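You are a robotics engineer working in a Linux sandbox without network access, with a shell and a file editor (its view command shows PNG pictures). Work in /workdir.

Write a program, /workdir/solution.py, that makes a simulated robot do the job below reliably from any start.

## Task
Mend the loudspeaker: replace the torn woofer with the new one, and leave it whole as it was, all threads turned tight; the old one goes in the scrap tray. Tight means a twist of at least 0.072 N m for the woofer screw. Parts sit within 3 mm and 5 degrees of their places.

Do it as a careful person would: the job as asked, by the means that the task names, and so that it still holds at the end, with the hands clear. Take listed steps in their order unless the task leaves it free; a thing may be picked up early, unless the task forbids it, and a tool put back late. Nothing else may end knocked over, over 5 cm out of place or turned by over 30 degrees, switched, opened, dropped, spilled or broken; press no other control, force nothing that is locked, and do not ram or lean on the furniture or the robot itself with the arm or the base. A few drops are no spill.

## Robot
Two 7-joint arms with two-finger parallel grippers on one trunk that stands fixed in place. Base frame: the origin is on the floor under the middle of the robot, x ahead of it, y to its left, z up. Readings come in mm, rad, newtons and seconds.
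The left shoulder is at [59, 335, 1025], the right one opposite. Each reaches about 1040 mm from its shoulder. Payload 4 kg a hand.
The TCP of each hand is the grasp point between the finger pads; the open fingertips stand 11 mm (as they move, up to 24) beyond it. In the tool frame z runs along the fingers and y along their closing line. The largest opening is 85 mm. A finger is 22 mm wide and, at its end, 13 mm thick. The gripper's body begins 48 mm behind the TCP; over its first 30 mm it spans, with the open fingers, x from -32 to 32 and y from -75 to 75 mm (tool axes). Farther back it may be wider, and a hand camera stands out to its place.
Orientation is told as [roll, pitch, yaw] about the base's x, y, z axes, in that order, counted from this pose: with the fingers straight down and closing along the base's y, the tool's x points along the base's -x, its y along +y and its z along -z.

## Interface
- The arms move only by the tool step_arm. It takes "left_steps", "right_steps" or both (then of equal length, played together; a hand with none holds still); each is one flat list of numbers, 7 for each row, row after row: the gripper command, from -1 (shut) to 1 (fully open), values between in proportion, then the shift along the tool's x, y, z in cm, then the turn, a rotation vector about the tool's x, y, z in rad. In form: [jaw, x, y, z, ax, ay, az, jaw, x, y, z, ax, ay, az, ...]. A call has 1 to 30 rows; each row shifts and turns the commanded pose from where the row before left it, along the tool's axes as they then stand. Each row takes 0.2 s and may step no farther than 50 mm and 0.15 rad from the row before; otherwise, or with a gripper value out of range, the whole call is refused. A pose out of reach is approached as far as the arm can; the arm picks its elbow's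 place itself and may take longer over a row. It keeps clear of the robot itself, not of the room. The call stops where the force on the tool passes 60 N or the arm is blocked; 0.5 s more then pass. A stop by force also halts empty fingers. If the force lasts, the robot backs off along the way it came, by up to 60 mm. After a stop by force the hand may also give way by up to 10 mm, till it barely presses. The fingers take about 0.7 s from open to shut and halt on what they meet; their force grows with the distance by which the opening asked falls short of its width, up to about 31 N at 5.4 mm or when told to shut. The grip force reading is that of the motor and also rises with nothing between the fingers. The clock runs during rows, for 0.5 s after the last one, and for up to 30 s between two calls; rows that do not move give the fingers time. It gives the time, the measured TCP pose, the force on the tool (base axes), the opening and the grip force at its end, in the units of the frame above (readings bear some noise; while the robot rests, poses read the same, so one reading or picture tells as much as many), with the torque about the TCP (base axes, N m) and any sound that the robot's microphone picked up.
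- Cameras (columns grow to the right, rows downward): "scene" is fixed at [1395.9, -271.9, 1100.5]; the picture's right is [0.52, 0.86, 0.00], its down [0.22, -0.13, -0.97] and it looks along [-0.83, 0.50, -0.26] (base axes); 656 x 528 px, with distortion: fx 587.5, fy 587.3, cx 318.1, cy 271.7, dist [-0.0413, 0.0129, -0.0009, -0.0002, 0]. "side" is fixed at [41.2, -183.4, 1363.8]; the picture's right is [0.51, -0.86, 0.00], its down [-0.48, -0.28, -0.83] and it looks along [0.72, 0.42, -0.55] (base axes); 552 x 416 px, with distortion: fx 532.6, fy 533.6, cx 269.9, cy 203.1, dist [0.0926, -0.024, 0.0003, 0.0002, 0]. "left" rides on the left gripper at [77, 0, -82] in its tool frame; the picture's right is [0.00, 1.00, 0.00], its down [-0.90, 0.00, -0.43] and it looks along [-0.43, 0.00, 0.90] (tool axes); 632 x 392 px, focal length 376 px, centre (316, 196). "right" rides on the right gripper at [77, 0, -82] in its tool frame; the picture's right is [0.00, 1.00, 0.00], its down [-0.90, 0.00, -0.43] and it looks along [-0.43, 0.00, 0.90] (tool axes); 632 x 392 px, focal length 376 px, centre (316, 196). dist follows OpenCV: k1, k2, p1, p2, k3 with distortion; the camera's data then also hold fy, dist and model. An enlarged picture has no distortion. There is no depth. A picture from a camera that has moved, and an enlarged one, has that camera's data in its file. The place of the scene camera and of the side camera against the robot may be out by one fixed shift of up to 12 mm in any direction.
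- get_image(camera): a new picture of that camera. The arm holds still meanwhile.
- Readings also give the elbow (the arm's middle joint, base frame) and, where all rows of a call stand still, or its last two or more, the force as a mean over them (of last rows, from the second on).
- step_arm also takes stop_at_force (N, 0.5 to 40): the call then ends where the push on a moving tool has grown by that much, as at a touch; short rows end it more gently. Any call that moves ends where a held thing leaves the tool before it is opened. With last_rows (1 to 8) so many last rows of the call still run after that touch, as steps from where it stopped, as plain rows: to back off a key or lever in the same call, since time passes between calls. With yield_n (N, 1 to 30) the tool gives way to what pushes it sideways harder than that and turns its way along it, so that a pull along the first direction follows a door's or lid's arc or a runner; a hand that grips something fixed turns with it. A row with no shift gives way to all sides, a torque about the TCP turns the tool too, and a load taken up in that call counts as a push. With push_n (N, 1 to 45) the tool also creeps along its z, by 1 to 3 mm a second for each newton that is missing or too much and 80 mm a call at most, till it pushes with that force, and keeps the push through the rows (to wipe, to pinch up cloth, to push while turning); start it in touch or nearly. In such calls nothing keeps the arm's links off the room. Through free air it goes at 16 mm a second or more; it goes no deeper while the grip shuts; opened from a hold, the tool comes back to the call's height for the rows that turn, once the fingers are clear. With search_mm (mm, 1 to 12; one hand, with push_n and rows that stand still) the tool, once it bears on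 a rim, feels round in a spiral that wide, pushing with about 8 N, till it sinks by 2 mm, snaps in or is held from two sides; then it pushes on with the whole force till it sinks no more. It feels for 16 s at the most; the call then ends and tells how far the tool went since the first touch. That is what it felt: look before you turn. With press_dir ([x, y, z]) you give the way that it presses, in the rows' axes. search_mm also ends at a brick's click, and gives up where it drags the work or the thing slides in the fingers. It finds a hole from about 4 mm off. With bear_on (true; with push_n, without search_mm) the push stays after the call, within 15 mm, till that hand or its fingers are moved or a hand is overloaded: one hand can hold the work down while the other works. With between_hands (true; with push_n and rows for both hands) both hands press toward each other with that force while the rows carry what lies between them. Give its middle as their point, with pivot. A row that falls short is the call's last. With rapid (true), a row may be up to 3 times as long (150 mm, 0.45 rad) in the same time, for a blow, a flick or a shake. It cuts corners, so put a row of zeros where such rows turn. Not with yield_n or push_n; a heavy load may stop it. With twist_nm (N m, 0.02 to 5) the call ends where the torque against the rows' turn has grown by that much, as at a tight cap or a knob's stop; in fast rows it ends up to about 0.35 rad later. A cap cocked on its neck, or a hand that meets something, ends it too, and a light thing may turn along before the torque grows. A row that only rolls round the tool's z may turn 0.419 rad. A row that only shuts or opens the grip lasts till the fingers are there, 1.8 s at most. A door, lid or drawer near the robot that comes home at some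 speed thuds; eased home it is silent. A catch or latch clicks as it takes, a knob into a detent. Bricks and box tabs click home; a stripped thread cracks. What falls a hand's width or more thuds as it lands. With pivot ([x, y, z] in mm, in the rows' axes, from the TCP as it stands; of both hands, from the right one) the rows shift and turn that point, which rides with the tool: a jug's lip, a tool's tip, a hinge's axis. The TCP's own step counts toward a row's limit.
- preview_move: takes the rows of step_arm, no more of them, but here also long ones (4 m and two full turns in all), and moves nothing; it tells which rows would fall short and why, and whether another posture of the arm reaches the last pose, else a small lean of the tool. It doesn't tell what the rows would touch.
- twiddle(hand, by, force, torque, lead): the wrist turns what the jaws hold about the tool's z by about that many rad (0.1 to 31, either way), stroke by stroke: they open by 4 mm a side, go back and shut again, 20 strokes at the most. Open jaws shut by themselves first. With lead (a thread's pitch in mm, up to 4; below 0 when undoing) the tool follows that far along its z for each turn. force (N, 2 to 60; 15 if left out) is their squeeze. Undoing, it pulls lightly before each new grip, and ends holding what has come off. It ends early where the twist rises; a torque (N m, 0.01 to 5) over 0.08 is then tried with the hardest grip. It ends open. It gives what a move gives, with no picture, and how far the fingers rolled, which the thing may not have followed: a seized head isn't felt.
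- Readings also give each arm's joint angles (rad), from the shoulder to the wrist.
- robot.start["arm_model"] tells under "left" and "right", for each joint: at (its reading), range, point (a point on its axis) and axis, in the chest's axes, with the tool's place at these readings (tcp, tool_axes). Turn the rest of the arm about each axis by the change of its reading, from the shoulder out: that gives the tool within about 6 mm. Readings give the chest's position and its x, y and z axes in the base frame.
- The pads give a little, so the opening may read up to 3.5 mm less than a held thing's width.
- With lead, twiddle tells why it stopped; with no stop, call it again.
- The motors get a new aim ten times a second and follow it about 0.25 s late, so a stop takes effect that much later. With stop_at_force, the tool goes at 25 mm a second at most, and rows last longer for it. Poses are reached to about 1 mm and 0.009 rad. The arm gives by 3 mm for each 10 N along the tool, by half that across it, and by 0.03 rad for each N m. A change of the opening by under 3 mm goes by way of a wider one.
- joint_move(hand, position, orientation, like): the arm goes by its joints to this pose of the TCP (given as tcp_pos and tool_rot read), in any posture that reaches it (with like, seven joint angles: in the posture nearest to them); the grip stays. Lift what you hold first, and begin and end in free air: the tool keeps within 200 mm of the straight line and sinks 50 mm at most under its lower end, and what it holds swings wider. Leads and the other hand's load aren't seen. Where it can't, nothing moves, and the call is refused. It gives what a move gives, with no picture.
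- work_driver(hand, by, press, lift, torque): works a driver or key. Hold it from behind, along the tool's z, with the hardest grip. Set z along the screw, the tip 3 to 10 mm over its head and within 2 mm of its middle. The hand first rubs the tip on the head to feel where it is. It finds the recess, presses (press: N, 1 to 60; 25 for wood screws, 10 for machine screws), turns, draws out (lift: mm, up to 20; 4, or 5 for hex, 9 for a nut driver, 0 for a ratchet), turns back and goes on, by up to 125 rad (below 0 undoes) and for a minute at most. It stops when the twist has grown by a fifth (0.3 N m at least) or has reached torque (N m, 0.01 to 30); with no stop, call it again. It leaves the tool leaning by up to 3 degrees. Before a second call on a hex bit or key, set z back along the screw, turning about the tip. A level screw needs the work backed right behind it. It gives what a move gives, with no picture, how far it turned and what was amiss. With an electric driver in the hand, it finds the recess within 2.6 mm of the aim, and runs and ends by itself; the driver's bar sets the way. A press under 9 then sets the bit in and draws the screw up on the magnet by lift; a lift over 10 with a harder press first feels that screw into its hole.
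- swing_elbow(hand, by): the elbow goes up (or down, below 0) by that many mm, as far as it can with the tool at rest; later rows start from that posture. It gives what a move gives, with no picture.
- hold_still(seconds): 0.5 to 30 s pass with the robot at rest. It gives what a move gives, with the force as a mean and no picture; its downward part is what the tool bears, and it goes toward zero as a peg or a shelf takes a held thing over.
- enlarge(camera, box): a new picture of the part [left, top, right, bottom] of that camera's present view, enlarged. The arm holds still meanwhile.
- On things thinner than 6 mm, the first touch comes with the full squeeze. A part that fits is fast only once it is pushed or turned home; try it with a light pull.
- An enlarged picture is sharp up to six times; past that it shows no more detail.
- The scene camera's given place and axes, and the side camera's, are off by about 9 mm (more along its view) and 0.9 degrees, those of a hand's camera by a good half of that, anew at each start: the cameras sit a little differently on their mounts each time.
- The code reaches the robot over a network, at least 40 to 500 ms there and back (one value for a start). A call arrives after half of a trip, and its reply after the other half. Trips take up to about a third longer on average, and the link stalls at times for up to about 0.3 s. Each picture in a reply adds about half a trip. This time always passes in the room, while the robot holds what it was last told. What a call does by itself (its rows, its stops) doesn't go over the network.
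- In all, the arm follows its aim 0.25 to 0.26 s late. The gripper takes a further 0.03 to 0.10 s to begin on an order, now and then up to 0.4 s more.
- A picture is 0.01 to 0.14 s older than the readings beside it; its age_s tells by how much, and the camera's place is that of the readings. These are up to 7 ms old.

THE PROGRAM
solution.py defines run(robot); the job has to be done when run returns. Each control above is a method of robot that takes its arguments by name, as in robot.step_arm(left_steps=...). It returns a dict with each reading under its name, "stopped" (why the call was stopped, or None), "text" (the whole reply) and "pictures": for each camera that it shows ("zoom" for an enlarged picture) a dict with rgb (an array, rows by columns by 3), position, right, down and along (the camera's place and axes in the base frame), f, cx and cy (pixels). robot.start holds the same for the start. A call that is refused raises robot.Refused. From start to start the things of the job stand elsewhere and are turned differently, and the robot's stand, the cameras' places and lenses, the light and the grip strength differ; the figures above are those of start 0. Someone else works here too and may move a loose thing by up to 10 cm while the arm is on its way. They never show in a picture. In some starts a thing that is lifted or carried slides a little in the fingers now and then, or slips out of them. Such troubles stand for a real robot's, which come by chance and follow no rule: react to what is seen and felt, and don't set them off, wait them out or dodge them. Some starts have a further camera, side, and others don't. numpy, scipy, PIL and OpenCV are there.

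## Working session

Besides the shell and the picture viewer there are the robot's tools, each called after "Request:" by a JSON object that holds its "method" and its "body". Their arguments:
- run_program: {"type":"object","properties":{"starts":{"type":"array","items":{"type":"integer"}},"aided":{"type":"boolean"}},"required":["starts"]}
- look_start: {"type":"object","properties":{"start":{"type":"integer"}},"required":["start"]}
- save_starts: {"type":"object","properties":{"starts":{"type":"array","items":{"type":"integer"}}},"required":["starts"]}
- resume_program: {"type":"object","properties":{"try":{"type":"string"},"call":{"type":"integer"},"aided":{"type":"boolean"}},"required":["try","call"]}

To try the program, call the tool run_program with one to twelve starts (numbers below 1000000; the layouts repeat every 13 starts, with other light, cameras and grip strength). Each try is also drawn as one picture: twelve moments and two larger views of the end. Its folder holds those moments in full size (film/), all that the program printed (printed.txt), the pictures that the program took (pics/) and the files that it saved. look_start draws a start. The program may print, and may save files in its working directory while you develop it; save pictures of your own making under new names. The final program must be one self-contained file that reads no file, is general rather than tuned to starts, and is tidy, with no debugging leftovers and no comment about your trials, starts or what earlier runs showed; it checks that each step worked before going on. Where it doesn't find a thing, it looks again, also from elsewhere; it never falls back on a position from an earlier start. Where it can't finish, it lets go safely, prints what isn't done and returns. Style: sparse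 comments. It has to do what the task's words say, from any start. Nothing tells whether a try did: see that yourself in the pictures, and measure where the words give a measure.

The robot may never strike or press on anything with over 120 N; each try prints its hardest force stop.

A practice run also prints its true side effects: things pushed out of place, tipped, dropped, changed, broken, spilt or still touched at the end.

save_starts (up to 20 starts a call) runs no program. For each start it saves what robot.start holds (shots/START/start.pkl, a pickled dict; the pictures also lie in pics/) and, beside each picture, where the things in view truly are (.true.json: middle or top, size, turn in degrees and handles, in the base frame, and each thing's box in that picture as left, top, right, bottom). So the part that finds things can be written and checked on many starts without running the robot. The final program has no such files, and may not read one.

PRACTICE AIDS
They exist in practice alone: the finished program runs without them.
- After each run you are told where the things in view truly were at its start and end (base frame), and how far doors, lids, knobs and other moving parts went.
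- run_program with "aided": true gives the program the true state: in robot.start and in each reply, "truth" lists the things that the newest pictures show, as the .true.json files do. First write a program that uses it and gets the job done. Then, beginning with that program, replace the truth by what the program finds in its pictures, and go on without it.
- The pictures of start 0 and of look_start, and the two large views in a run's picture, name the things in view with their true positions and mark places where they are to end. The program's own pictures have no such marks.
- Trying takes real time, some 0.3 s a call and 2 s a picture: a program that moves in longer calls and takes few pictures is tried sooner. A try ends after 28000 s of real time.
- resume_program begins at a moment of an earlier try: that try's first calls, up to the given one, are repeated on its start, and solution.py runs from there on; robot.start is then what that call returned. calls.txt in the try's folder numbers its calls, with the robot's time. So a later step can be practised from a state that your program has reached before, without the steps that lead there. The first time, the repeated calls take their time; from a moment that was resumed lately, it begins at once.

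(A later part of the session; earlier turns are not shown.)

```bash
cd /workdir; head -c 29000 src/d_job.py
```

```text
class Job:
    LOOKOUTS = [(0, 0), (0, -150), (-110, -40), (130, -20), (0, 130), (130, -170), (-110, -190)]
    CALIBRATION = [(15, 0, 0, 280, 316, 90), (15, 15, 0, 175, 316, 120), (15, -20, 0, 200, 500, 70),
                   (60, 0, 20, 280, 110, 90), (100, 15, 0, 190, 130, 100), (100, -20, 0, 280, 316, 230),
                   (150, 0, -20, 270, 530, 110), (190, 10, 0, 165, 316, 60), (190, -20, 0, 260, 200, 170)]
    HEAD_IN_HAND = np.array([4.5, 0.0, 17.5])
    HAND_REST = np.array([430.0, 200.0, 1150.0]), attitude(0.3)
    HELPER_REST = np.array([350.0, -430.0, 1150.0]), attitude(-1.0)

    def __init__(self, robot):
        self.robot = robot
        self.hand, self.helper = Arm(robot, 'left', 1), Arm(robot, 'right', -1)
        self.mount, self.table = np.zeros(9), 740.0
        self.cabinet = self.dock = self.tip = self.driver_axes = self.scrap = None
        self.green_side, self.parked = 1, []
        self.leftmost = self.hand.aim[0][1] + 70

    # Looking

    def picture(self):
        return View(self.robot.get_image(camera='left')['pictures']['left'], self.mount)

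    def enlarged(self, point, reach):
        position, R = self.hand.pose()
        v = (CAMERA_AXES.T @ (R.T @ (point - position) - CAMERA_AT) - self.mount[:3]) @ rot(self.mount[3:6])
        half = np.clip(reach * 376 / v[2], 33, 196)
        column, row = np.clip([316, 196] + 376 * v[:2] / v[2], half, [632 - half, 392 - half])
        box = [int(column - half), int(row - half), int(column + half), int(row + half)]
        return View(self.robot.enlarge(camera='left', box=box)['pictures']['zoom'], self.mount)

    @staticmethod
    def viewpoint(point, R, distance, column=316, row=120):
        """The hand's pose from which point shows at that pixel."""
        ray = CAMERA_AXES @ [(column - 316) / 376, (row - 196) / 376, 1]
        return point - R @ (CAMERA_AT + distance * ray / np.linalg.norm(ray)), R

    def travel(self, pose, point=FINGERTIPS, clear=255, slack=15):
        """Go to a pose with point at least that high above the table on the way."""
        hand, z, (position, R) = self.hand, self.table + clear, pose
        over = position + max(0.0, z - (position + R @ point)[2]) * UP
        hand.go(hand.above(point, z), hand.reachable(over, R, point), hand.reachable(position, R, point), slack=slack)

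    def overhead(self, point, lean=15, turn=0.0):
        """An attitude with the camera on the far side, from where it looks nearly straight down."""
        toward = radial(point) + turn
        return attitude(toward + np.pi, lean * DEG, toward)

    def scan(self, name, near, height, find):
        """Look from one place after another round near, till find gives the thing's place."""
        for dx, dy in self.LOOKOUTS:
            middle = np.array([near[0] + dx, min(near[1] + dy, self.leftmost), self.table + height])
            far = apart(middle, SHOULDER)
            if far > 730 and height < CABINET_HEIGHT:
                pose = self.viewpoint(middle, self.overhead(middle, 28), 350)
            else:
                R = attitude(radial(middle) + 0.5, max(-15, (far - 520) / 10) * DEG)
                pose = self.viewpoint(middle, R, 480 - 0.75 * height, row=150)
            self.travel(pose, slack=200)
            place = find(self.picture(), middle)
            if place:
                return place
        raise Trouble(f'{name} is nowhere to be seen')

    def scan_for(self, name, near, height, outline, yaws, grain, enough):
        def find(view, middle):
            place = view.search(outline, middle, 330 - 0.6 * height, yaws, grain)
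            return place if place.support > enough else None

        return self.scan(name, near, height, find)

    def spot(self, view, outline, place, enough, yaws, grain=2.0):
        """The place in view of a thing last seen at place, which may have been moved since; else None."""
        found = view.settle(outline, place, (4, 1.5, 1))
        if found.support < enough:
            found = view.search(outline, place.origin, 130, yaws, grain)
        return found if found.support >= enough else None

    def find_cabinet(self, outline=CABINET, overhead=False):
        yaws = np.arange(0, 360, 6) * DEG
        for attempt in range(4):
            if self.cabinet is None or attempt > 1 and not self.hand.holding:
                self.cabinet = self.scan_for('the loudspeaker', (620, 70), CABINET_HEIGHT, outline, yaws, 3, 0.4)
            middle = self.cabinet.at(0, 40)
            if self.hand.holding == 'driver':
                R = self.upright(radial(middle) + 0.4 + 0.1 * attempt)
                position, R = self.viewpoint(middle, R, 340, 505, 100)
                position[2] = max(position[2], middle[2] + 45 - (R @ self.tip)[2])
                self.travel((position, R), self.tip, CABINET_HEIGHT + 45, slack=60)
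            else:
                R = self.overhead(middle) if overhead else attitude(radial(middle) + 0.5, 14 * DEG)
                self.travel(self.viewpoint(middle, R, 250 + 40 * attempt), clear=CABINET_HEIGHT + 70, slack=60)
            view = self.picture()
            found = self.spot(view, outline, self.cabinet, 0.4, yaws)
            if found:
                moved, self.cabinet = apart(found.origin, self.cabinet.origin), found
                if moved < 25:
                    return view
        raise Trouble('the loudspeaker cannot be made out')

    def cabinet_stayed(self, view):
        """Follow the cabinet's small shifts in a view that shows only a part of it."""
        old, new = self.cabinet, view.settle(BOX, self.cabinet, (4, 1.5, 1))
        if new.support < 0.07 or apart(new.origin, old.origin) > 3:
            return False
        share = min(0.5, new.support)
        self.cabinet = Place(old.origin + share * (new.origin - old.origin), old.yaw + share * (new.yaw - old.yaw))
        return True

    def find_driver(self):
        """The driver stands in its block and shows a white cross on its red top."""
        def find(view, middle):
            rgb, points = view.from_above(middle, 260, 1.0)
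            red = np.nan_to_num(rgb[..., 0] - 1.7 * rgb[..., 1] - 10) > 0
            ring = np.float32([[9 < np.hypot(x, y) < 13 for x in range(-13, 14)] for y in range(-13, 14)])
            pale = np.nan_to_num(rgb[..., 1])
            score = cv2.blur(pale, (5, 5)) - cv2.filter2D(pale, -1, ring / ring.sum())
            score *= cv2.filter2D(np.float32(red), -1, ring / ring.sum()) > 0.9
            if score.max() < 30:
                return None
            best = points.reshape(-1, 3)[score.argmax()]
            place = self.enlarged(best, 35).search(CROSS, best, 8, np.arange(0, 90, 15) * DEG, 0.5)
            return place if place.support > 0.7 else None

        place = self.scan('the electric driver', (370, 190), BLOCK_HEIGHT - HOLE_DEPTH + DRIVER_LENGTH, find)
        self.dock = Place(level(place.origin, self.table + BLOCK_HEIGHT), wrap(place.yaw, np.pi / 2))
        return place.origin

    def calibrate(self):
        """Find the camera's true seat and the table's height from several views of the cross on the driver."""
        for _ in range(3):
            self.mount = np.zeros(9)
            cross, sights, offsets = self.find_driver(), [], []
            for yaw, tilt, roll, distance, column, row in self.CALIBRATION:
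                R = rot((radial(cross) + 0.35 + yaw * DEG) * UP) @ rot(-tilt * DEG * Y) @ rot(roll * DEG * X) @ FLIP
                self.hand.go(self.viewpoint(cross, R, distance, column, row), slack=60)
                view = self.enlarged(cross, 35)
                offsets.append(self.hand.pose()[0] - view.tcp)
                place = view.search(CROSS, cross, 25, np.arange(0, 90, 15) * DEG, 0.5)
                if place.support > 0.7:
                    sights.append((view, (view.pixel(place.origin) - view.centre) / view.f))

            def misses(n):
                seen = [((n[6:] - v.eye) @ v.axes - n[:3]) @ rot(n[3:6]) for v, _ in sights]
                errors = [p[:2] - slope * p[2] for p, (_, slope) in zip(seen, sights)]
                return np.concatenate(errors + [n[:3] / 40, n[3:6] / 0.08])

            result = least_squares(misses, [0, 0, 0, 0, 0, 0, *cross], x_scale='jac')
            if len(sights) >= 8 and abs(result.fun[:-6]).max() < 0.7:
                self.mount = np.append(result.x[:6], np.median(offsets, 0))
                cross = result.x[6:] + self.mount[6:]
                self.table = cross[2] - DRIVER_LENGTH + HOLE_DEPTH - BLOCK_HEIGHT
                self.dock = Place(level(cross, self.table + BLOCK_HEIGHT), self.dock.yaw)
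                return
        raise Trouble("the hand's camera could not be calibrated")

    # Moving

    def get_ready(self):
        """Both arms go to rest with their elbows up, the right one first."""
        for arm, (position, R) in (self.helper, self.HELPER_REST), (self.hand, self.HAND_REST):
            arm.go(arm.above(np.zeros(3), 1130))
            like = [-arm.sense * radial(position, arm.shoulder), 0.3, 0, 1.3, 0, 1.5, 2.4]
            arm.reading = self.robot.joint_move(hand=arm.side, position=position.tolist(), like=like,
                                                orientation=rotvec(R @ FLIP).tolist())
            arm.aim = arm.pose()

    def room(self, position, R):
        """How far the hand in that pose keeps from the things on the table and from the arm's limits."""
        balls = position + HAND_BALLS[:, :3] @ R.T
        boxes = [(self.cabinet, (0, 40, 0), (75, 115)), (self.dock, (42, 0, 0), (95, 35)),
                 (self.dock, (0, 0, 156), (22, 26)), (self.dock, (84, 0, 126), (15, 15))]
        roll = self.hand.yaw_and_swing(position, R)[0] - radial(position)
        gaps = [self.hand.spare_reach(position, R), 100 * (roll - 0.2)]
        for place, top, half in boxes:
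            offsets = (balls - place.origin) @ place.R - top
            outside = np.maximum(0, np.c_[abs(offsets[:, :2]) - half, offsets[:, 2]])
            gaps += list(np.linalg.norm(outside, axis=1) - HAND_BALLS[:, 3])
        return min(gaps)

    def roomiest(self, attitudes, *targets):
        """The first attitude that leaves room with the fingertips at those targets, else the one that leaves most."""
        return max(attitudes, key=lambda R: min(12, *(self.room(target - R @ FINGERTIPS, R) for target in targets)))

    def feed(self, point, goal, R, start, slack, offsets, force, within):
        """Lower a held thing's point to goal, trying a little aside wherever it stops short."""
        hand, height = self.hand, start
        for offset in offsets:
            hand.put(point, goal + offset + height * UP, R, within)
            hand.feel(-(height + 1) * UP, force, 1.2)
            short = hand.at(point)[2] - goal[2]
            if short < slack:
                return True
            height = short + 2
            hand.rise(2.5)
        return False

    # The driver

    def upright(self, yaw):
        """The hand's attitude at that yaw that holds the driver straight up."""
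        return rot((yaw + np.pi) * UP) @ self.driver_axes.T

    def measure_driver(self, view):
        tip, R = view.in_room(self.tip, self.driver_axes)
        grip = tip + DRIVER_GRIP * R[:, 2]
        guesses = [(slide, tilt) for slide in (0, -8, 8, -16, 16, -24, -32) for tilt in (0, -7, 7, -14, 14, -22, 22)]
        for slide, tilt in sorted(guesses, key=lambda guess: np.hypot(*guess)):
            Q = R @ rot(tilt * DEG * Y)
            tip, Q, support = view.settle_free(PANEL, grip + (slide - DRIVER_GRIP) * Q[:, 2], Q, (4, 1.5, 0.7), 0.02)
            if support > 0.85:
                self.tip, self.driver_axes = view.in_hand(tip, Q)
                return
        self.hand.play()
        raise Trouble('the driver is not in the hand as it should be')

    def take_driver(self):
        """Grip the driver and raise it, its shaft still in the block."""
        hand = self.hand
        for attempt in range(4):
            if attempt > 1:
                self.find_driver()
            R = attitude(self.dock.yaw + np.pi, 24 * DEG)
            tip = self.dock.at(z=-HOLE_DEPTH)
            hand.set_jaw(70)
            self.travel((tip + (DRIVER_LENGTH + 27) * UP, R))
            tip, axes, support = self.picture().settle_free(DRIVER, tip, self.dock.R, (6, 2, 0.7), 0.02)
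            if support < 0.7:
                continue
            grip = tip + DRIVER_GRIP * axes[:, 2]
            self.dock = Place(level(tip + HOLE_DEPTH * axes[:, 2], self.dock.origin[2]), bearing(axes[:, 0]))
            R = attitude(self.dock.yaw + np.pi, 24 * DEG)
            hand.go((grip + 46 * UP, R))
            if hand.feel(-44 * UP, 5, 5):
                continue
            hand.put(np.zeros(3), grip, R, 0.7, 3)
            if not 38 < hand.grip(0, 5) < 47:
                hand.grip(70)
                continue
            hand.holding = 'driver'
            position, R = hand.pose()
            self.tip, self.driver_axes = R.T @ (tip - position), R.T @ axes
            hand.rise(HOLE_DEPTH - 25, 12)
            return
        raise Trouble('the driver could not be taken')

    def turn_in_dock(self, yaw):
        self.measure_driver(self.picture())
        now = wrap(bearing(self.hand.aim[1] @ -self.driver_axes[:, 0]) - np.pi / 2) + np.pi / 2
        turns = [self.upright(angle) for angle in np.linspace(now, yaw, 2 + int(abs(yaw - now) / 0.12))]
        self.hand.go(*[(self.dock.at(z=-25) - R @ self.tip, R) for R in turns])

    def draw_driver(self):
        hand = self.hand
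        hand.go(hand.above(self.tip, self.dock.origin[2] + 30), step=12)
        hand.go((self.dock.at(30, -90, 30) - hand.aim[1] @ self.tip, None), step=25)

    def dock_driver(self):
        """Bring the driver's shaft into its hole."""
        hand = self.hand
        for attempt in range(3):
            R = self.upright(self.dock.yaw + np.pi)
            position, R = self.viewpoint(self.dock.origin, R, 310 + 30 * attempt, 150, 50)
            position[2] = max(position[2], self.dock.origin[2] + 40 - (R @ self.tip)[2])
            self.travel((position, R), self.tip, CABINET_HEIGHT + 35)
            self.measure_driver(self.picture())
            hole = self.enlarged(self.dock.origin, 40).search(BLOCK_HOLE, self.dock.origin, 10 + 20 * attempt, [0], 0.5)
            if hole.support < 0.6:
                continue
            self.dock = Place(hole.origin, self.dock.yaw)
            R = self.upright(self.dock.yaw + np.pi)
            hand.go((hole.at(z=35) - R @ self.tip, R))
            self.measure_driver(self.picture())
            hand.put(self.tip, hole.at(z=3), self.upright(self.dock.yaw + np.pi), 0.6)
            if hand.feel(-28 * UP, 3, 2):
                hand.press(7, rest=2, search_mm=3)
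            if hand.at(self.tip)[2] < hole.origin[2] - 20:
                hand.go(hand.above(self.tip, hole.origin[2] - 25), step=12)
                return
        raise Trouble('the driver could not be put back')

    def leave_driver(self):
        hand = self.hand
        self.turn_in_dock(self.dock.yaw + np.pi)
        hand.feel((28 - HOLE_DEPTH) * UP, 4, 4)
        hand.feel(-8 * UP, 3, 1.5)
        hand.release(68, 70)

    def green_shows(self):
        view = self.picture()
        self.measure_driver(view)
        tip, R = view.in_room(self.tip, self.driver_axes)
        for side in (1, -1):
            spots = np.array([[[0, side * y, BAR_HEIGHT + z] for y in range(24, 33)] for z in range(-6, 7, 2)])
            red, green, blue = np.nan_to_num(view.sample(view.pixel(tip + spots @ R.T))).transpose(2, 0, 1)
            if np.mean(green > 1.3 * np.maximum(red, blue) + 5) > 0.2:
                self.green_side = side
                return True
        return False

    def set_way(self, inward):
        """The driver turns screws in while the green end of its bar is pushed in; the right hand pushes the bar."""
        hand, helper, push, R = self.hand, self.helper, heading(105 * DEG), attitude(-75 * DEG, 80 * DEG, 105 * DEG)
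        for attempt in range(4):
            if self.green_shows() != inward:
                return
            side = self.green_side * (1 if inward or attempt % 2 else -1)
            self.turn_in_dock((15 if side > 0 else 195) * DEG)
            self.measure_driver(self.picture())
            bar = hand.at(self.tip + (BAR_HEIGHT - 5) * self.driver_axes[:, 2])
            outside = bar - 110 * push - R @ FINGERTIPS
            helper.set_jaw(0)
            helper.go((outside + 90 * UP, R), (outside, R))
            helper.put(FINGERTIPS, bar - 42 * push, R, 1.0, 2)
            helper.feel((17 + attempt) * push, 5, 1.5)
            helper.go((outside, R), (outside + 90 * UP, R), self.HELPER_REST)
        raise Trouble("the driver's bar could not be set")

    def seat_bit(self, corner, lowest, highest):
        """Set the bit into the screw whose head stands between those heights."""
        hand = self.hand
        for attempt in range(3):
            if np.linalg.norm(self.tip) > DRIVER_GRIP + 15:
                self.dock_driver()
                self.leave_driver()
                self.take_driver()
                self.draw_driver()
            if attempt:
                self.measure_driver(self.find_cabinet())
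            head = self.cabinet.at(*corner, highest)
            yaw = radial(head) + 0.5
            R = self.upright(yaw)
            self.travel((head + 14 * UP - R @ self.tip, R), self.tip, CABINET_HEIGHT + 35)
            for offset in around(1.0, 3):
                view = self.picture()
                self.measure_driver(view)
                if not self.cabinet_stayed(view):
                    break
                hand.put(self.tip, self.cabinet.at(*corner, highest + 4) + offset, self.upright(yaw), 0.8, 3)
                hand.press(3, rest=7)
                if self.bit_sits(corner, lowest, highest):
                    return
                hand.go(hand.above(self.tip, head[2] + 14), step=10)
        raise Trouble('the bit did not go into a screw')

    def bit_sits(self, corner, lowest, highest, within=2.6):
        tip = self.cabinet.local(self.hand.at(self.tip))
        return apart(tip, corner) < within and lowest - 4.8 < tip[2] < highest - 1.2

    def draw_bit(self, unwind=0.0):
        hand = self.hand
        position, R = hand.aim[0], rot(unwind * UP) @ hand.aim[1]
        hand.go((position, R), (position, R), hand.reachable(position + 30 * UP, R, self.tip), step=7.5)

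    def undo(self, corner):
        hand = self.hand
        for attempt in range(3):
            self.seat_bit(corner, TIGHT_HEAD, LOOSE_HEAD if attempt else TIGHT_HEAD)
            for rows in (20, 6, 6, 6):
                before = hand.at(self.tip)[2]
                hand.press(13, rest=rows)
                if hand.at(self.tip)[2] - before < 0.4:
                    break
            undone = self.bit_sits(corner, LOOSE_HEAD, LOOSE_HEAD + 2)
            self.draw_bit()
            if undone:
                return
        raise Trouble('a screw did not come undone')

    def tighten(self, corner):
        """Run the screw down till the twist rises, then prove the twist once more: by hand, else by the motor."""
        hand = self.hand
        for attempt in range(4):
            self.seat_bit(corner, TIGHT_HEAD if attempt else LOOSE_HEAD, LOOSE_HEAD)
            if self.bit_sits(corner, LOOSE_HEAD, LOOSE_HEAD):
                hand.press(12, rest=8)
            hand.twist(self.tip, -0.147, 0.005, 10, PROOF_TWIST)
            tight = self.bit_sits(corner, TIGHT_HEAD, TIGHT_HEAD, 4.5) and (
                hand.twist(self.tip, -0.29, 0.03, 4, PROOF_TWIST) or hand.twist(self.tip, -0.058, 0.004, 10, PROOF_TWIST))
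            self.draw_bit(0.05)
            if tight:
                return
        raise Trouble('a screw did not come tight')

    # The screws

    def screw_attitude(self, head):
        """Beside the tweeter on the near side, the camera is swung away from the tool block."""
        x, y, _ = self.cabinet.local(head)
        return attitude(radial(head) + (1.2 if x < 0 and y > 60 else 0.5), 17 * DEG)

    def see_head(self, head, reach=6):
        """The top of an upright screw, if one shows within reach of that place."""
        view = self.enlarged(head, 14 + reach)
        rgb, points = view.from_above(head, reach + 4, 0.15)
        grey = cv2.GaussianBlur(np.nan_to_num(rgb.mean(2)), (0, 0), 1.5)
        radius = 0.15 * np.hypot(*np.mgrid[-24:25, -24:25])
        rim = cv2.erode(grey, np.uint8(abs(radius - 3.25) < 0.15))
        recess = cv2.filter2D(grey, -1, (radius < 2.3) / np.sum(radius < 2.3))
        score = (rim - recess) / (rim + recess + 20) * (np.linalg.norm(points - head, axis=2) < reach)
        found = view.settle(SCREW_HEAD, Place(points.reshape(-1, 3)[score.argmax()], 0), (0.3, 0.2))
        return found.origin if score.max() + 0.3 * found.support > 0.24 else None

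    def pick_screw(self, spot):
        """Take the upright screw whose top is near that spot of the cabinet; gives its tip in the hand's axes."""
        hand = self.hand
        for attempt in range(6):
            hand.set_jaw(24)
            self.find_cabinet()
            head = self.cabinet.at(*spot)
            R = self.screw_attitude(head)
            self.travel((head + 14 * UP - R @ self.HEAD_IN_HAND, R), clear=CABINET_HEIGHT + 45)
            head = self.see_head(head, min(6 + 3 * attempt, 15))
            if head is None:
                continue
            hand.put(self.HEAD_IN_HAND, head + 10 * UP, R, 1.5, 2)
            if hand.feel(-8 * UP, 3, 3):
                continue
            hand.put(self.HEAD_IN_HAND, head, R, 0.7)
            if 7.5 < hand.grip(0) < 10.5:
                hand.holding = 'screw'
                position, R = hand.pose()
                tip = R.T @ (head - SCREW_LENGTH * UP - position) * [1, 0, 1]
                caught = hand.feel(12 * UP, 6, 3)
                if caught:
                    hand.play(hand.turned(tip, 0.9, 0.08))
                    caught = hand.feel(12 * UP, 6, 3)
                if not caught:
                    hand.go(hand.above(tip, self.cabinet.origin[2] + 22), step=15)
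                    return tip
            self.release_screw()
        raise Trouble('a screw could not be picked up')

    def carry_screw(self, tip, spot):
        """Bring the screw's tip over that spot of the cabinet; gives the spot's place."""
        goal = self.cabinet.at(*spot)
        R = self.screw_attitude(goal)
        self.travel((level(goal, self.cabinet.origin[2] + 10) - R @ tip, R), tip, CABINET_HEIGHT + 22)
        if self.see_head(self.hand.at(tip) + SCREW_LENGTH * UP) is None:
            raise Trouble('the screw is not in the hand as it should be')
        return goal

    def release_screw(self):
        self.hand.release(24, 14, 7)

    def park_screw(self, corner):
        """Stand the undone screw on the cabinet, beside the tweeter; gives the spot of its top."""
        hand = self.hand
        tip = self.pick_screw((*corner, LOOSE_HEAD))
        spot = self.carry_screw(tip, PARKING[corner])
        hand.put(tip, spot + 3 * UP, self.screw_attitude(spot), 1.5, 2)
        if not hand.feel(-7 * UP, 1.5, 0.7):
            raise Trouble('a screw could not be set down')
        self.release_screw()
        head = self.see_head(spot + SCREW_LENGTH * UP)
        if head is None:
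            raise Slipped('the screw did not stay upright')
        return self.cabinet.local(head)

    def insert_screw(self, spot, corner):
        for _ in range(3):
            tip = self.pick_screw(spot)
            goal = self.carry_screw(tip, (*corner, LOOSE_HEAD - SCREW_LENGTH))
            if not self.feed(tip, goal, self.screw_attitude(goal), 9, 1.5, around(0.8, 13), 1.5, 0.4):
                raise Trouble('a screw did not go into its hole')
            self.release_screw()
            head = self.see_head(goal + SCREW_LENGTH * UP)
            if head is not None and apart(head, goal) < 1.8:
                return
            spot = (*corner, LOOSE_HEAD + 3)
        raise Trouble('a screw does not sit in its hole')

    # The woofers

    def woofer_stands(self, view, place):
        """A standing woofer shows its blue cone, at the height that fits what is under it."""
        x, y, z = self.cabinet.local(place.origin)
        ground = 0 if abs(x) < 75 and abs(y - 40) < 115 else -CABINET_HEIGHT
        height = FLANGE if np.hypot(x, y) < 8 else ground + WOOFER_HEIGHT
        red, _, blue = view.sample(view.pixel(place.origin + 0.8 * CONE[None, :, :3])).T
        return abs(z - height) < 5 and np.mean(blue > 1.15 * red) > 0.4

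    def find_woofer(self, near):
        """Find a stray woofer on the table or on the loudspeaker, and tip it upright if it lies on its side."""
        def wanted(place):
            if self.scrap is None:
                return self.cabinet.local(place.origin)[0] > -110
            return apart(place.origin, self.scrap) > 110

        def find(view, middle):
            def places(outline, heights, yaws):
                spots = [level(middle + offset, self.table + z) for offset in around(85, 13) for z in heights]
                return filter(wanted, (view.search(outline, spot, 62, yaws, 2.5) for spot in spots))

            heights = WOOFER_HEIGHT, CABINET_HEIGHT + FLANGE, CABINET_HEIGHT + WOOFER_HEIGHT
            standing = best_of((place for place in places(CONE, heights, [0]) if self.woofer_stands(view, place)), 0.4)
            return standing or best_of(places(LYING_WOOFER, [LYING_HEIGHT], np.arange(0, 360, 10) * DEG), 0.45)

        for _ in range(4):
            place = self.scan('the woofer', near, WOOFER_HEIGHT, find)
            if place.origin[2] > self.table + LYING_HEIGHT + 1:
                return place
            self.tip_upright(place)
            near = place.at(-65)
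        raise Trouble('the woofer could not be set upright')

    def tip_upright(self, lying):
        """Push the upper edge of the flange back over the magnet; the plug passes between the fingers."""
        hand, start, end = self.hand, lying.at(8, 0, 27), lying.at(-52, 0, 27)
        R = self.roomiest([attitude(lying.yaw + turn * DEG, lean * DEG, lying.yaw + toward * DEG)
                           for lean in (0, 15) for toward in range(0, 360, 90) for turn in (0, 180)], start, end)
        hand.set_jaw(34)
        self.travel((start + 40 * UP - R @ FINGERTIPS, R))
        if not hand.feel(-40 * UP, 3, 4):
            hand.feel(end - start, 8, 4)
        hand.rise(40)

    def lift_woofer(self, outline, place, attitude_for):
        """Take a woofer by its plug; gives its middle and axes in the hand's axes."""
        hand, yaws = self.hand, np.arange(0, 90, 6) * DEG
        for attempt in range(6):
            R = self.roomiest([rot(turn * DEG * UP) @ attitude_for(place) for turn in (0, 90, -90)], place.origin)
            hand.set_jaw(34)
            self.travel((place.at(z=36 + 60 * (attempt % 2)) - R @ FINGERTIPS, R))
            view = self.picture()
            found = best_of([self.spot(view, outline, Place(place.at(z=z), place.yaw), 0.45, yaws) for z in (0, 3.5)])
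            if not found:
                if attempt:
                    place = self.find_woofer(place.origin)
                continue
            moved, place = apart(found.origin, place.origin), found
            if moved > 6:
                continue
            hand.go((place.at(z=24) - R @ FINGERTIPS, R), step=15)
            if hand.feel(-20 * UP, 4, 4):
                continue
            hand.put(FINGERTIPS, place.at(z=2), R, 0.6, 3)
            if not 16 < hand.grip(0) < 23:
                hand.grip(34)
                continue
            hand.holding = 'woofer'
            position, R = hand.pose()
            held = R.T @ (place.origin - position), R.T @ place.R
            if hand.feel(12 * UP, 14, 3):
                raise Trouble('the woofer does not come free')
            hand.rise(50, 10)
            return held
        raise Trouble('the woofer could not be taken')

    def measure_woofer(self, view, held):
        origin, R, support = view.settle_free(WOOFER, *view.in_room(*held), (5, 1.5, 0.7), 0.05)
        if support < 0.4:
            raise Slipped('the woofer is not in the hand as it should be')
        return view.in_hand(origin, R)

    def carry(self, point, target, R):
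        z = self.table + CABINET_HEIGHT + SCREW_LENGTH + WOOFER_HEIGHT + 18
        self.hand.go(self.hand.above(point, z), (level(target, z) - R @ point, R), step=25)

    def set_down(self):
        """Lower whatever is held till it touches, and let go of it."""
        hand = self.hand
        if hand.holding:
            hand.feel((self.table - hand.at(FINGERTIPS)[2]) * UP, 3, 3)
        hand.release(min(85, hand.read('width') + 15), 20)

    def lay_in_tray(self, held, tray):
        hand = self.hand
        for _ in range(3):
            goal = level(tray.origin - 18 * heading(radial(tray.origin)), self.table + 
```

```bash
cd /workdir; tail -c +29001 src/d_job.py
```

```text
TRAY_FLOOR + WOOFER_HEIGHT)
            R = self.overhead(goal, 28)
            self.carry(held[0], goal, R)
            hand.go((goal + 70 * UP - R @ held[0], R), step=25)
            found = self.spot(self.picture(), TRAY, tray, 0.25, np.arange(0, 90, 6) * DEG, 3)
            if found and apart(found.origin, tray.origin) < 15:
                hand.feel(-62 * UP, 4, 5)
                hand.feel(-14 * UP, 3, 2)
                hand.release(34, 45)
                return
            tray = found or tray
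        raise Trouble('the scrap tray cannot be made out')

    def scrap_old_woofer(self):
        hand, yaws = self.hand, np.arange(0, 90, 6) * DEG
        tray = self.scan_for('the scrap tray', self.cabinet.origin + [190, -20, 0], TRAY_HEIGHT, TRAY, yaws, 3, 0.45)
        self.find_cabinet(overhead=True)
        old = Place(self.cabinet.at(z=FLANGE), self.cabinet.yaw)
        for _ in range(3):
            with suppress(Slipped):
                self.lay_in_tray(self.lift_woofer(CONE, old, lambda place: self.overhead(place.origin, 28)), tray)
            near = hand.at(FINGERTIPS)
            hand.set_jaw(85)
            self.travel(self.viewpoint(tray.origin, self.overhead(tray.origin, 28), 350), slack=200)
            view = self.picture()
            tray = self.spot(view, TRAY, tray, 0.25, yaws, 3) or tray
            red, _, blue = view.from_above(tray.origin, 62, 2)[0].T
            if np.mean(red < 1.45 * blue) > 0.1:
                self.scrap = tray.origin
                return
            self.find_cabinet(BOX, overhead=True)
            old = self.find_woofer(near)
        raise Trouble('the torn woofer could not be brought to the tray')

    def seat_woofer(self, held):
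        hand, nominal = self.hand, self.overhead(self.cabinet.origin)

        def square(held):
            yaw = bearing(nominal @ held[1][:, 0])
            return rot((yaw + wrap(self.cabinet.yaw - yaw, np.pi / 2)) * UP) @ held[1].T

        for _ in range(4):
            self.carry(held[0], self.cabinet.origin, square(held))
            view = self.picture()
            held = self.measure_woofer(view, held)
            found = self.spot(view, BOX, self.cabinet, 0.25, self.cabinet.yaw + np.arange(-30, 31, 5) * DEG)
            if not found or apart(found.origin, self.cabinet.origin) > 2:
                self.cabinet = found or self.cabinet
                continue
            goal, R = self.cabinet.at(z=FLANGE), square(held)
            hand.put(held[0], goal + (WOOFER_HEIGHT + 5) * UP, R, 1.0, 2)
            if hand.feel((6 - WOOFER_HEIGHT) * UP, 3, 4):
                continue
            if self.feed(held[0], goal, R, 5, 1.2, around(0.8, 5), 3, 0.4):
                hand.release(34, 45)
                return
        raise Trouble('the new woofer did not go into its seat')

    def fit_new_woofer(self):
        yaws = np.arange(0, 90, 6) * DEG
        self.find_cabinet(OPEN_CABINET, overhead=True)
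        new = self.scan_for('the new woofer', self.cabinet.origin - [220, 50, 0], WOOFER_HEIGHT, WOOFER, yaws, 2, 0.7)

        def attitude_for(place):
            return self.overhead(self.cabinet.origin, turn=wrap(place.yaw - self.cabinet.yaw, np.pi / 2))

        for _ in range(3):
            with suppress(Slipped):
                self.seat_woofer(self.lift_woofer(WOOFER, new, attitude_for))
                cone = self.find_cabinet(overhead=True).settle(CONE, Place(self.cabinet.at(z=FLANGE), 0))
                if cone.support > 0.6 and apart(cone.origin, self.cabinet.origin) < 2:
                    return
            near = self.hand.at(FINGERTIPS)
            self.set_down()
            self.find_cabinet(BOX, overhead=True)
            new = self.find_woofer(near)
        raise Trouble('the new woofer does not sit in its place')

    # The whole job

    def find_bearings(self):
        self.get_ready()
        self.calibrate()

    def drive_screws(self, inward, drive):
        """Work the four screws crosswise, and leave the driver as it was."""
        corners, was_inward = list(CORNERS), None
        for _ in range(3):
            with suppress(Slipped):
                self.find_cabinet()
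                self.take_driver()
                was_inward = not self.green_shows() if was_inward is None else was_inward
                if corners:
                    self.set_way(inward)
                    self.draw_driver()
                    while corners:
                        drive(corners[0])
                        corners.pop(0)
                    self.dock_driver()
                self.set_way(was_inward)
                self.leave_driver()
                return
        raise Trouble('the driver keeps slipping out of the hand')

    def undo_screws(self):
        self.drive_screws(False, self.undo)

    def take_out_screws(self):
        self.parked = [self.park_screw(corner) for corner in PARKING]

    def put_in_screws(self):
        for corner in reversed(PARKING):
            self.insert_screw(self.parked.pop(), corner)

    def tighten_screws(self):
        self.drive_screws(True, self.tighten)

    def let_go(self):
        """Put down whatever is held and take both hands clear."""
        hand, helper = self.hand, self.helper
        with suppress(Trouble, self.robot.Refused):
            helper.go(helper.above(np.zeros(3), 1000), self.HELPER_REST)
        with suppress(Trouble, self.robot.Refused):
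            if hand.holding == 'driver':
                self.dock_driver()
                self.leave_driver()
        with suppress(Trouble, self.robot.Refused):
            self.set_down()
        with suppress(Trouble, self.robot.Refused):
            hand.go(hand.above(FINGERTIPS, self.table + 270), slack=200)


def run(robot):
    job = Job(robot)
    steps = [job.find_bearings, job.undo_screws, job.take_out_screws, job.scrap_old_woofer, job.fit_new_woofer,
             job.put_in_screws, job.tighten_screws]
    try:
        while steps:
            steps[0]()
            steps.pop(0)
        print('done: the new woofer is in, its screws are tight and the torn one is in the scrap tray')
    except (Trouble, robot.Refused) as trouble:
        print(f'stopped: {trouble}. Not done:', ', '.join(step.__name__.replace('_', ' ') for step in steps))
    job.let_go()
```

```bash
cd /workdir; cat src/b_vis.py; cat dev/shim.py; cat dev/sub.py; cat dev/retry.py; cat dev/lg.sh
```

```text
# An outline has one row for each edge point: its place, the direction across the edge, the direction
# along it, and the mix of red, green and blue that rises across it.
LIGHT = np.array([1.0, 1.0, 1.0]) / 3
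WARM = np.array([1.0, 0.0, -1.0])
RED = np.array([1.0, -1.0, 0.0])


def line(a, b, across, rise, step, inset=0.0):
    length = np.linalg.norm(np.subtract(b, a))
    along, count = np.subtract(b, a) / length, max(2, round((length - 2 * inset) / step))
    spaced = inset + (np.arange(count) + 0.5) / count * (length - 2 * inset)
    return np.array([[*(a + s * along), *across / np.linalg.norm(across), *along, *rise] for s in spaced])


def polygon(corners, rise, step, inset=0.0, normal=UP):
    """Sides of a polygon that runs anticlockwise about normal; rise grows outward."""
    sides = zip(np.array(corners, float), np.roll(corners, -1, 0))
    return np.vstack([line(a, b, np.cross(b - a, normal), rise, step, inset) for a, b in sides])


def rectangle(width, depth, rise, step, inset=0.0, middle=(0, 0, 0)):
    corners = np.array([[1, 1, 0], [-1, 1, 0], [-1, -1, 0], [1, -1, 0]]) * [width / 2, depth / 2, 0]
    return polygon(corners + middle, rise, step, inset)


def circle(radius, rise, count, middle=(0, 0, 0)):
    turns = np.arange(count) * 2 * np.pi / count
    return np.array([[*(middle + radius * heading(a)), *heading(a), *heading(a + np.pi / 2), *rise] for a in turns])


def plus(reach, half, rise, z=0.0):
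    arm = np.array([[reach, -half, z], [reach, half, z], [half, half, z]])
    return polygon(np.vstack([arm @ rot(k * np.pi / 2 * UP).T for k in range(4)]), rise, 0.7, 0.6)


def lying_woofer():
    """The woofer on its side, with its plug toward +x, as it shows from above."""
    edges = [circle(29, WARM, 48, (0, 0, -51))[15:34]]
    edges[0][:, 3:6] = -UP
    for side in (Y, -Y):
        edges += [line(30 * side - 48 * UP, 30 * side - 32 * UP, side, WARM, 2),
                  line(49 * side - 42 * X - 2 * UP, 49 * side + 42 * X - 2 * UP, side, WARM, 7),
                  line(34 * side - 49 * X - 4 * UP, 46 * side - 49 * X - 4 * UP, -UP, WARM, 2),
                  line(16 * side + 49 * X, 44 * side + 49 * X, UP, WARM, 4)]
    edges = np.vstack(edges)
    edges[:, :9] = (edges[:, :9].reshape(-1, 3) @ rot(68 * DEG * Y).T).reshape(-1, 9)
    return edges


CROSS = plus(5, 1.12, -Y)
PANEL = polygon([[21.1, -13, 126], [21.1, 13, 126], [21.1, 13, 190], [21.1, -13, 190]], X, 1, 1.5, X)
DRIVER = np.vstack([PANEL, plus(5, 1.12, -Y, DRIVER_LENGTH)])
BLOCK_HOLE = circle(5.5, LIGHT, 24)
SCREW_HEAD = circle(2.85, LIGHT, 32)
CONE = circle(34.15, WARM, 72)
WOOFER = np.vstack([CONE, rectangle(97.8, 97.8, X + WARM / 2, 3, 9)])
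LYING_WOOFER = lying_woofer()
BOX = np.vstack([circle(33.3, LIGHT, 60, (0, 102, 1.5)), rectangle(150, 230, WARM, 6, 3, (0, 40, 0))])
CABINET = np.vstack([BOX, rectangle(100, 100, LIGHT, 5, 8, (0, 0, 0.5))])
OPEN_CABINET = np.vstack([BOX] + [circle(4, -WARM, 16, (x, y, -3)) for x, y in CORNERS])
TRAY = rectangle(170, 170, -RED, 6, 15)


class View:
    """A picture of the left hand's camera. mount: its shift and turn in its own axes, and a fixed shift."""

    def __init__(self, picture, mount):
        self.picture = picture
        axes = Rotation.from_matrix(np.array([picture[k] for k in ('right', 'down', 'along')]).T).as_matrix()
        told = picture['position'] + mount[6:]
        self.eye, self.axes = told + axes @ mount[:3], axes @ rot(mount[3:6])
        self.tool_axes = axes @ CAMERA_AXES.T
        self.tcp = told - self.tool_axes @ CAMERA_AT
        self.f = picture['f']
        self.centre = np.array([picture['cx'], picture['cy']]) - 0.5
        self.rgb = cv2.GaussianBlur(np.float32(picture['rgb']), (0, 0), 0.8)

    def pixel(self, points):
        v = (points - self.eye) @ self.axes
        return self.centre + self.f * v[..., :2] / np.maximum(v[..., 2:], 1.0)

    def in_hand(self, origin, R):
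        return self.tool_axes.T @ (origin - self.tcp), self.tool_axes.T @ R

    def in_room(self, origin, R):
        return self.tcp + self.tool_axes @ origin, self.tool_axes @ R

    def sample(self, pixels):
        pixels = np.float32(np.clip(pixels, -9, 9999))
        return cv2.remap(self.rgb, pixels[..., 0], pixels[..., 1], cv2.INTER_LINEAR, borderValue=(np.nan,) * 3)

    def from_above(self, middle, reach, grain):
        """The level plane through middle as a map: rows run along y, columns along x."""
        steps = np.arange(-round(reach / grain), round(reach / grain) + 1) * grain
        points = middle + steps[None, :, None] * X + steps[:, None, None] * Y
        return self.sample(self.pixel(points)), points

    def edges(self, points, along, across, rise, reach):
        """For each point, the strongest edge within reach (mm): its pixel, its normal and its contrast."""
        at = self.pixel(points)
        tangent = self.pixel(points + 0.1 * along) - at
        normal = tangent[:, ::-1] * [1, -1] / np.linalg.norm(tangent, axis=1, keepdims=True)
        scale = np.sum((self.pixel(points + 0.1 * across) - at) * normal, 1) * 10
        normal *= np.sign(scale)[:, None]
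        half = int(np.clip(2 * reach * np.median(abs(scale)), 4, 120)) + 3
        steps = np.arange(-half, half + 1) / 2
        rgb = self.sample(at[:, None] + steps[None, :, None] * normal[:, None])
        seen = ~np.isnan(rgb).any((1, 2))
        rgb = np.nan_to_num(rgb)
        profile = np.einsum('nmc,nc->nm', rgb, rise)
        slope = profile[:, 4:] - profile[:, :-4]
        rows, best = np.arange(len(at)), slope[:, 1:-1].argmax(1) + 1
        a, b, c = (slope[rows, best + k] for k in (-1, 0, 1))
        offset = steps[best + 2] + np.clip((a - c) / np.minimum(a - 2 * b + c, -1e-6), -1, 1) / 4
        contrast = b / (rgb[rows, best + 2].mean(1) + 15) * (seen & (b >= a) & (b >= c))
        return at + offset[:, None] * normal, normal, contrast, abs(scale)

    def fit(self, outline, pose, guess, reaches, stiffness=0.0):
        """Adjust the numbers that pose() takes till the outline lies on edges; also gives the share that does."""
        guess = np.array(guess, float)
        numbers = guess
        for reach in reaches:
            origin, R = pose(numbers)
            found, normal, contrast, scale = self.edges(
                origin + outline[:, :3] @ R.T, outline[:, 6:9] @ R.T, outline[:, 3:6] @ R.T, outline[:, 9:], reach)
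            weight = np.clip(contrast / 0.08 - 0.5, 0, 1)
            slack = max(0.4, reach * np.median(scale) / 4)

            def misses(numbers):
                origin, R = pose(numbers)
                return np.sum((self.pixel(origin + outline[:, :3] @ R.T) - found) * normal, 1)

            numbers = least_squares(lambda n: np.append(weight * misses(n), (stiffness + 1e-3) * (n - guess)),
                                    numbers, loss='cauchy', f_scale=slack, x_scale='jac', max_nfev=15).x
        return numbers, np.mean((weight > 0.5) * (abs(misses(numbers)) < np.maximum(0.8, 0.4 * scale)))

    def settle(self, outline, place, reaches=(3, 1.5, 1)):
        """Shift a level outline onto the edges, and turn it too unless it is round."""
        turns = float(np.ptp(np.linalg.norm(outline[:, :2], axis=1)) > 0.1)

        def pose(n):
            return place.origin + level(n, 0), rot((place.yaw + turns * n[2]) * UP)

        numbers, support = self.fit(outline, pose, np.zeros(3), reaches)
        return Place(pose(numbers)[0], place.yaw + turns * numbers[2], support)

    def settle_free(self, outline, origin, R, reaches, stiffness):
        """As settle, for a thing that may also be tilted, higher or lower."""
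        middle = outline[:, :3].mean(0)

        def pose(n):
            turned = R @ rot(n[3:] / 100)
            return origin + R @ (middle + n[:3]) - turned @ middle, turned

        numbers, support = self.fit(outline, pose, np.zeros(6), reaches, stiffness)
        return *pose(numbers), support

    def search(self, outline, middle, reach, yaws, grain):
        """The place within reach of middle, at its height, where the outline fits best."""
        size = int(np.abs(outline[:, :3]).max() * 1.5 / grain) + 2
        rgb, points = self.from_above(middle, reach + size * grain, grain)
        rgb = cv2.GaussianBlur(rgb, (0, 0), 1.0)
        rises, kind = np.unique(outline[:, 9:], axis=0, return_inverse=True)
        fields = []
        for rise in rises:
            slope = np.dstack(np.gradient(rgb @ rise)[::-1])
            slope /= np.linalg.norm(slope, axis=2, keepdims=True) + 0.04 * (rgb.mean(2, keepdims=True) + 15)
            fields.append(np.float32(np.nan_to_num(slope)))
        best = []
        for yaw in yaws:
            R = rot(yaw * UP)
            rays = middle + outline[:, :3] @ R.T - self.eye
            flat = self.eye - middle + rays * (middle - self.eye)[2] / rays[:, 2:]
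            cells = np.clip(np.int32(np.round(flat[:, :2] / grain)) + size, 0, 2 * size)
            score = 0
            for k, field in enumerate(fields):
                stencil, mine = np.zeros((2 * size + 1, 2 * size + 1, 2), np.float32), kind.ravel() == k
                np.add.at(stencil, (cells[mine, 1], cells[mine, 0]), (outline[mine, 3:6] @ R.T)[:, :2])
                score = score + cv2.matchTemplate(field, stencil, cv2.TM_CCORR)
            _, top, _, (column, row) = cv2.minMaxLoc(score)
            best.append((top, yaw, points[row + size, column + size]))
        _, yaw, origin = max(best, key=lambda b: b[0])
        return self.settle(outline, Place(origin, yaw), (2 * grain, grain, min(grain, 1.0)))




# ---------------------------------------------------------------- debug shim
import sys, pickle, time, traceback
np.set_printoptions(suppress=True, precision=2, linewidth=220)
_T = {}; _S = []; _N = [0, 0.0]; _JOB = []
def say(*a):
    with open('log.txt', 'a') as f: f.write(' '.join(str(v) for v in a) + '\n')
def _stack():
    f = sys._getframe(1); names = []
    while f:
        n = f.f_code.co_name
        if hasattr(Job, n) and not n.startswith('_') and n not in ('mend', 'picture', 'enlarged', 'travel', 'find_bearings', 'drive_screws', 'undo_screws', 'take_out_screws', 'put_in_screws', 'tighten_screws'): names.append(n)
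        f = f.f_back
    return '/'.join(names[::-1])
def _learn(rep):
    sc = [t for t in rep.get('truth') or [] if t['name'] == 'woofer screw']
    if 'truth' in rep: _S[:] = sc
    for t in rep.get('truth') or []:
        o = _T.get(t['name']); j = _JOB[0] if _JOB else None
        if o and 'centre' in t and t['name'] in ('spare loudspeaker', 'tool block', 'scrap tray', 'cross screwdriver', 'leaflet', 'screw stand', 'new woofer', 'torn woofer', 'electric cross screwdriver') and 'centre' in o:
            d = np.array(t['centre']) - o['centre']; held = j and j.hand.holding and j.hand.holding in t['name'] and t['name'] != 'cross screwdriver'
            if (np.linalg.norm(d) > 1.5 or abs(t['tilt'] - o['tilt']) > 2) and not held and 'woofer' + 'x' not in t['name']: say('#MOVED', t['name'], t['centre'], d, t['yaw'], 'tilt', t['tilt'], 'since', o['n'])
        _T[t['name']] = dict(t, n=_N[0])
_DROP = {}; _PATH = [0.0]
def _inject(s, name, kw):
    """practice only: open the fingers by themselves after a set path with a thing in the hand"""
    j = _JOB[0] if _JOB else None
    if not j or name != 'step_arm' or 'left_steps' not in kw: return kw
    what = j.hand.holding
    if not what or not _DROP.get(what) or len(kw) > 1: return kw
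    rows = np.reshape(kw['left_steps'], (-1, 7)).copy(); path = np.cumsum(10 * np.linalg.norm(rows[:, 1:4], axis=1))
    if path[-1] < _DROP[what][0]:
        _DROP[what][0] -= path[-1]; return kw
    k = int(np.argmax(path >= _DROP[what].pop(0)))
    rows = rows[:k + 2]; rows[k:, 0] = (s.last['left_width'] + 14) / 42.5 - 1
    rows = np.vstack([rows[:25], [[rows[-1, 0], 0, 0, 0, 0, 0, 0]], [[-1, 0, 0, 0, 0, 0, 0]] * 4])
    if k > 23: rows[23:26, 0] = (s.last['left_width'] + 14) / 42.5 - 1
    say('#DROP', what, 'row', k)
    return dict(left_steps=[float(v) for v in rows.ravel()])
class Spy:
    def __init__(s, robot): s.r = robot; s.start = robot.start; s.Refused = robot.Refused; s.last = robot.start; _learn(robot.start)
    def __getattr__(s, name):
        def call(**kw):
            kw = _inject(s, name, kw)
            rep = getattr(s.r, name)(**kw); _N[0] += 1; _learn(rep); tag = _stack()
            if 'left_tcp_pos' in rep:
                s.last = rep; _N[1] = rep['clock']; side = 'right' if 'right_steps' in kw else kw.get('hand', 'left')
                m = [l[:150] for l in rep['text'].split('\n') if l and not l.startswith(('left_', 'right_', 'chest', 'clock', 'truth')) and 'allow a turn' not in l]
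                m = ['TOUCH' if 'changed by as much' in l else 'TWIST ' + l[:18] if 'torque grew' in l else l for l in m]
                o = {k: v for k, v in kw.items() if not k.endswith('_steps') and k != 'press_dir'}
                say(' ', _N[0], '%.0f' % rep['clock'], tag, side[0], len(kw.get(side + '_steps', [])) // 7, o or '', np.array(rep[side + '_tcp_pos']), 'F', np.array(rep[side + '_force']), 'Tz', rep[side + '_torque'][2], 'w', rep[side + '_width'], 'j %.2f %.2f' % tuple(rep[side + '_joint angles'][3::3]), '!! ' + str(m) if m else '')
            else:
                j = _JOB[0]; pic = list(rep['pictures'].values())[0]; pic = dict(pic, rgb=cv2.imencode('.png', pic['rgb'])[1])
                with open('data.pkl', 'ab') as f:
                    pickle.dump(dict(n=_N[0], tag=tag, kind=name, pic=pic, truth=rep.get('truth'), mount=j.mount, table=j.table, cabinet=j.cabinet and (j.cabinet.origin, j.cabinet.yaw), read={k: v for k, v in s.last.items() if k.startswith(('left_', 'right_'))}), f)
                say(' ', _N[0], name, tag)
            return rep
        return call
def _wrap(cls, name, after):
    inner = getattr(cls, name)
    def outer(s, *a, **k):
        r = inner(s, *a, **k)
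        try: after(s, r, *a, **k)
        except Exception as e: say('shim', name, repr(e))
        return r
    setattr(cls, name, outer)
def _name(o): return next((k for k, v in globals().items() if v is o), '?')
def _cab(j, r, *a, **k):
    t = _T.get('spare loudspeaker')
    if not t: return say('# cabinet', j.cabinet.origin, '%.2f' % (j.cabinet.yaw / DEG), 'sup %.2f' % j.cabinet.support)
    t = _T['spare loudspeaker']; c = Place(level(t['centre'], 870), t['yaw'] * DEG).at(0, -40)
    say('# cabinet', j.cabinet.origin, '%.2f' % (j.cabinet.yaw / DEG), 'sup %.2f' % j.cabinet.support, 'err', j.cabinet.origin - c, t['yaw'], 'screws', [((j.cabinet.R.T @ (s['centre'] - j.cabinet.origin)).round(1).tolist(), s['tilt']) for s in _S])
def _drv(j, r, view):
    t = _T.get('electric cross screwdriver shaft'); tip = view.in_room(j.tip, j.driver_axes)[0]
    say('# driver', j.tip, j.driver_axes[:, 2], 'err', tip - t['pivot'] if t and t['n'] == _N[0] else None)
def _wfr(j, r, view, held):
    o, R = view.in_room(*r)
    if not _T: return say('# woofer', r[0], 'moved', r[0] - held[0], 'tilt', R[:2, 2] / DEG)
    t = min((_T[n] for n in ('new woofer', 'torn woofer') if n in _T), key=lambda t: np.linalg.norm(t['centre'] - o))
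    say('# woofer', r[0], 'moved', r[0] - held[0], 'tilt', R[:2, 2] / DEG, 'err', o - t['centre'] - 18 * UP, t['tilt'], 'yaw %.1f' % (np.arctan2(R[1, 0], R[0, 0]) / DEG), t['yaw'])
def _press(a, r, *x, **k):
    j = _JOB[0]; tip = a.at(j.tip); c = j.cabinet; q = c.R.T @ (tip - c.origin); q[:2] -= 39 * np.sign(q[:2]); say('#    tip', q)
def _put(a, r, point, target, *x, **k): say('#    put miss', a.at(point) - target)
_wrap(Job, 'measure_driver', _drv); _wrap(Arm, 'press', _press); _wrap(Job, 'find_cabinet', _cab); _wrap(Job, 'measure_woofer', _wfr); _wrap(Arm, 'put', _put)
_wrap(Job, 'calibrate', lambda j, r: say('# mount', j.mount * [1, 1, 1, 1e3, 1e3, 1e3, 1, 1, 1], 'table %.2f' % j.table))
_wrap(Job, 'feed', lambda j, r, point, goal, *a: say('# feed', r, j.hand.at(point) - goal))
_wrap(View, 'search', lambda v, r, o, *a: say('# search', _name(o), r.origin, '%.1f' % (r.yaw / DEG), 'sup %.2f' % r.support))
_wrap(View, 'settle', lambda v, r, o, *a: say('#    settle', _name(o), r.origin, '%.1f' % (r.yaw / DEG), 'sup %.2f' % r.support) if sys._getframe(2).f_code.co_name != 'search' else None)
_wrap(View, 'settle_free', lambda v, r, o, *a: say('#    free', _name(o), r[0], 'sup %.2f' % r[2]))
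def _head(j, r, head, *a):
    t = min(_S, key=lambda t: np.linalg.norm(t['centre'] - head)) if _S else None
    say('# head', None if r is None else (r - head)[:2], 'true', t and (t['centre'] - head + 8 * UP, t['tilt'], t['yaw']))
_wrap(Job, 'see_head', _head)
_wrap(Job, '__init__', lambda j, r, *a: _JOB.insert(0, j))
_run = run
_print = print
def print(*a): say('PRINT', *a); _print(*a)
def run(robot):
    try: _run(Spy(robot))
    except Exception: say(traceback.format_exc()); raise
def sub(f,a,b):
    f='/workdir/src/'+f+'.py'; s=open(f).read(); assert s.count(a)==1,(a,s.count(a)); open(f,'w').write(s.replace(a,b))
import sys,glob,re,collections
rows={}
for d in sorted(sum([glob.glob('/workdir/runs/%s_start*'%r) for r in sys.argv[1:]],[])):
    c=collections.Counter(); notes=[]
    for l in open(d+'/log.txt'):
        m=re.match(r'\s+\d+ (get_image|enlarge) (\S*)',l)
        if m: c[m[2]]+=1
        if '!!' in l:
            t=l.split('!!')[1].strip()
            if not re.fullmatch(r"\[('TOUCH'|'TWIST[^']*'|, )*\]",t): notes.append(l.split()[0]+':'+l.split()[2].split('/')[-1]+':'+t[2:45])
        if l.startswith('#MOVED') and 'electric' not in l and 'torn' not in l: notes.append(re.sub(r'\s+',' ',l[1:75]))
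        if l.startswith('PRINT stop'): notes.append(l.strip())
    rows[d.split('/')[-1]]=c,notes
keys=set().union(*[c for c,_ in rows.values()])
med={k:sorted(c[k] for c,_ in rows.values())[len(rows)//2] for k in keys}
for r,(c,n) in rows.items():
    print(r,{k:c[k]-med[k] for k in keys if c[k]!=med[k]},*n,sep=' | ')
#!/bin/bash
# lg.sh run from to : compact log between call numbers
awk -v a=$2 -v b=$3 '/^  [0-9]+ /{n=$1} n>=a && n<=b' /workdir/runs/$1/log.txt | sed -E 's/  +/ /g; s/\[ /[/g; s/ \]/]/g; s/stop_at_force/saf/; s/\x27//g; s/ screws \[\(/ S (/' | cut -c1-${4:-190}
```

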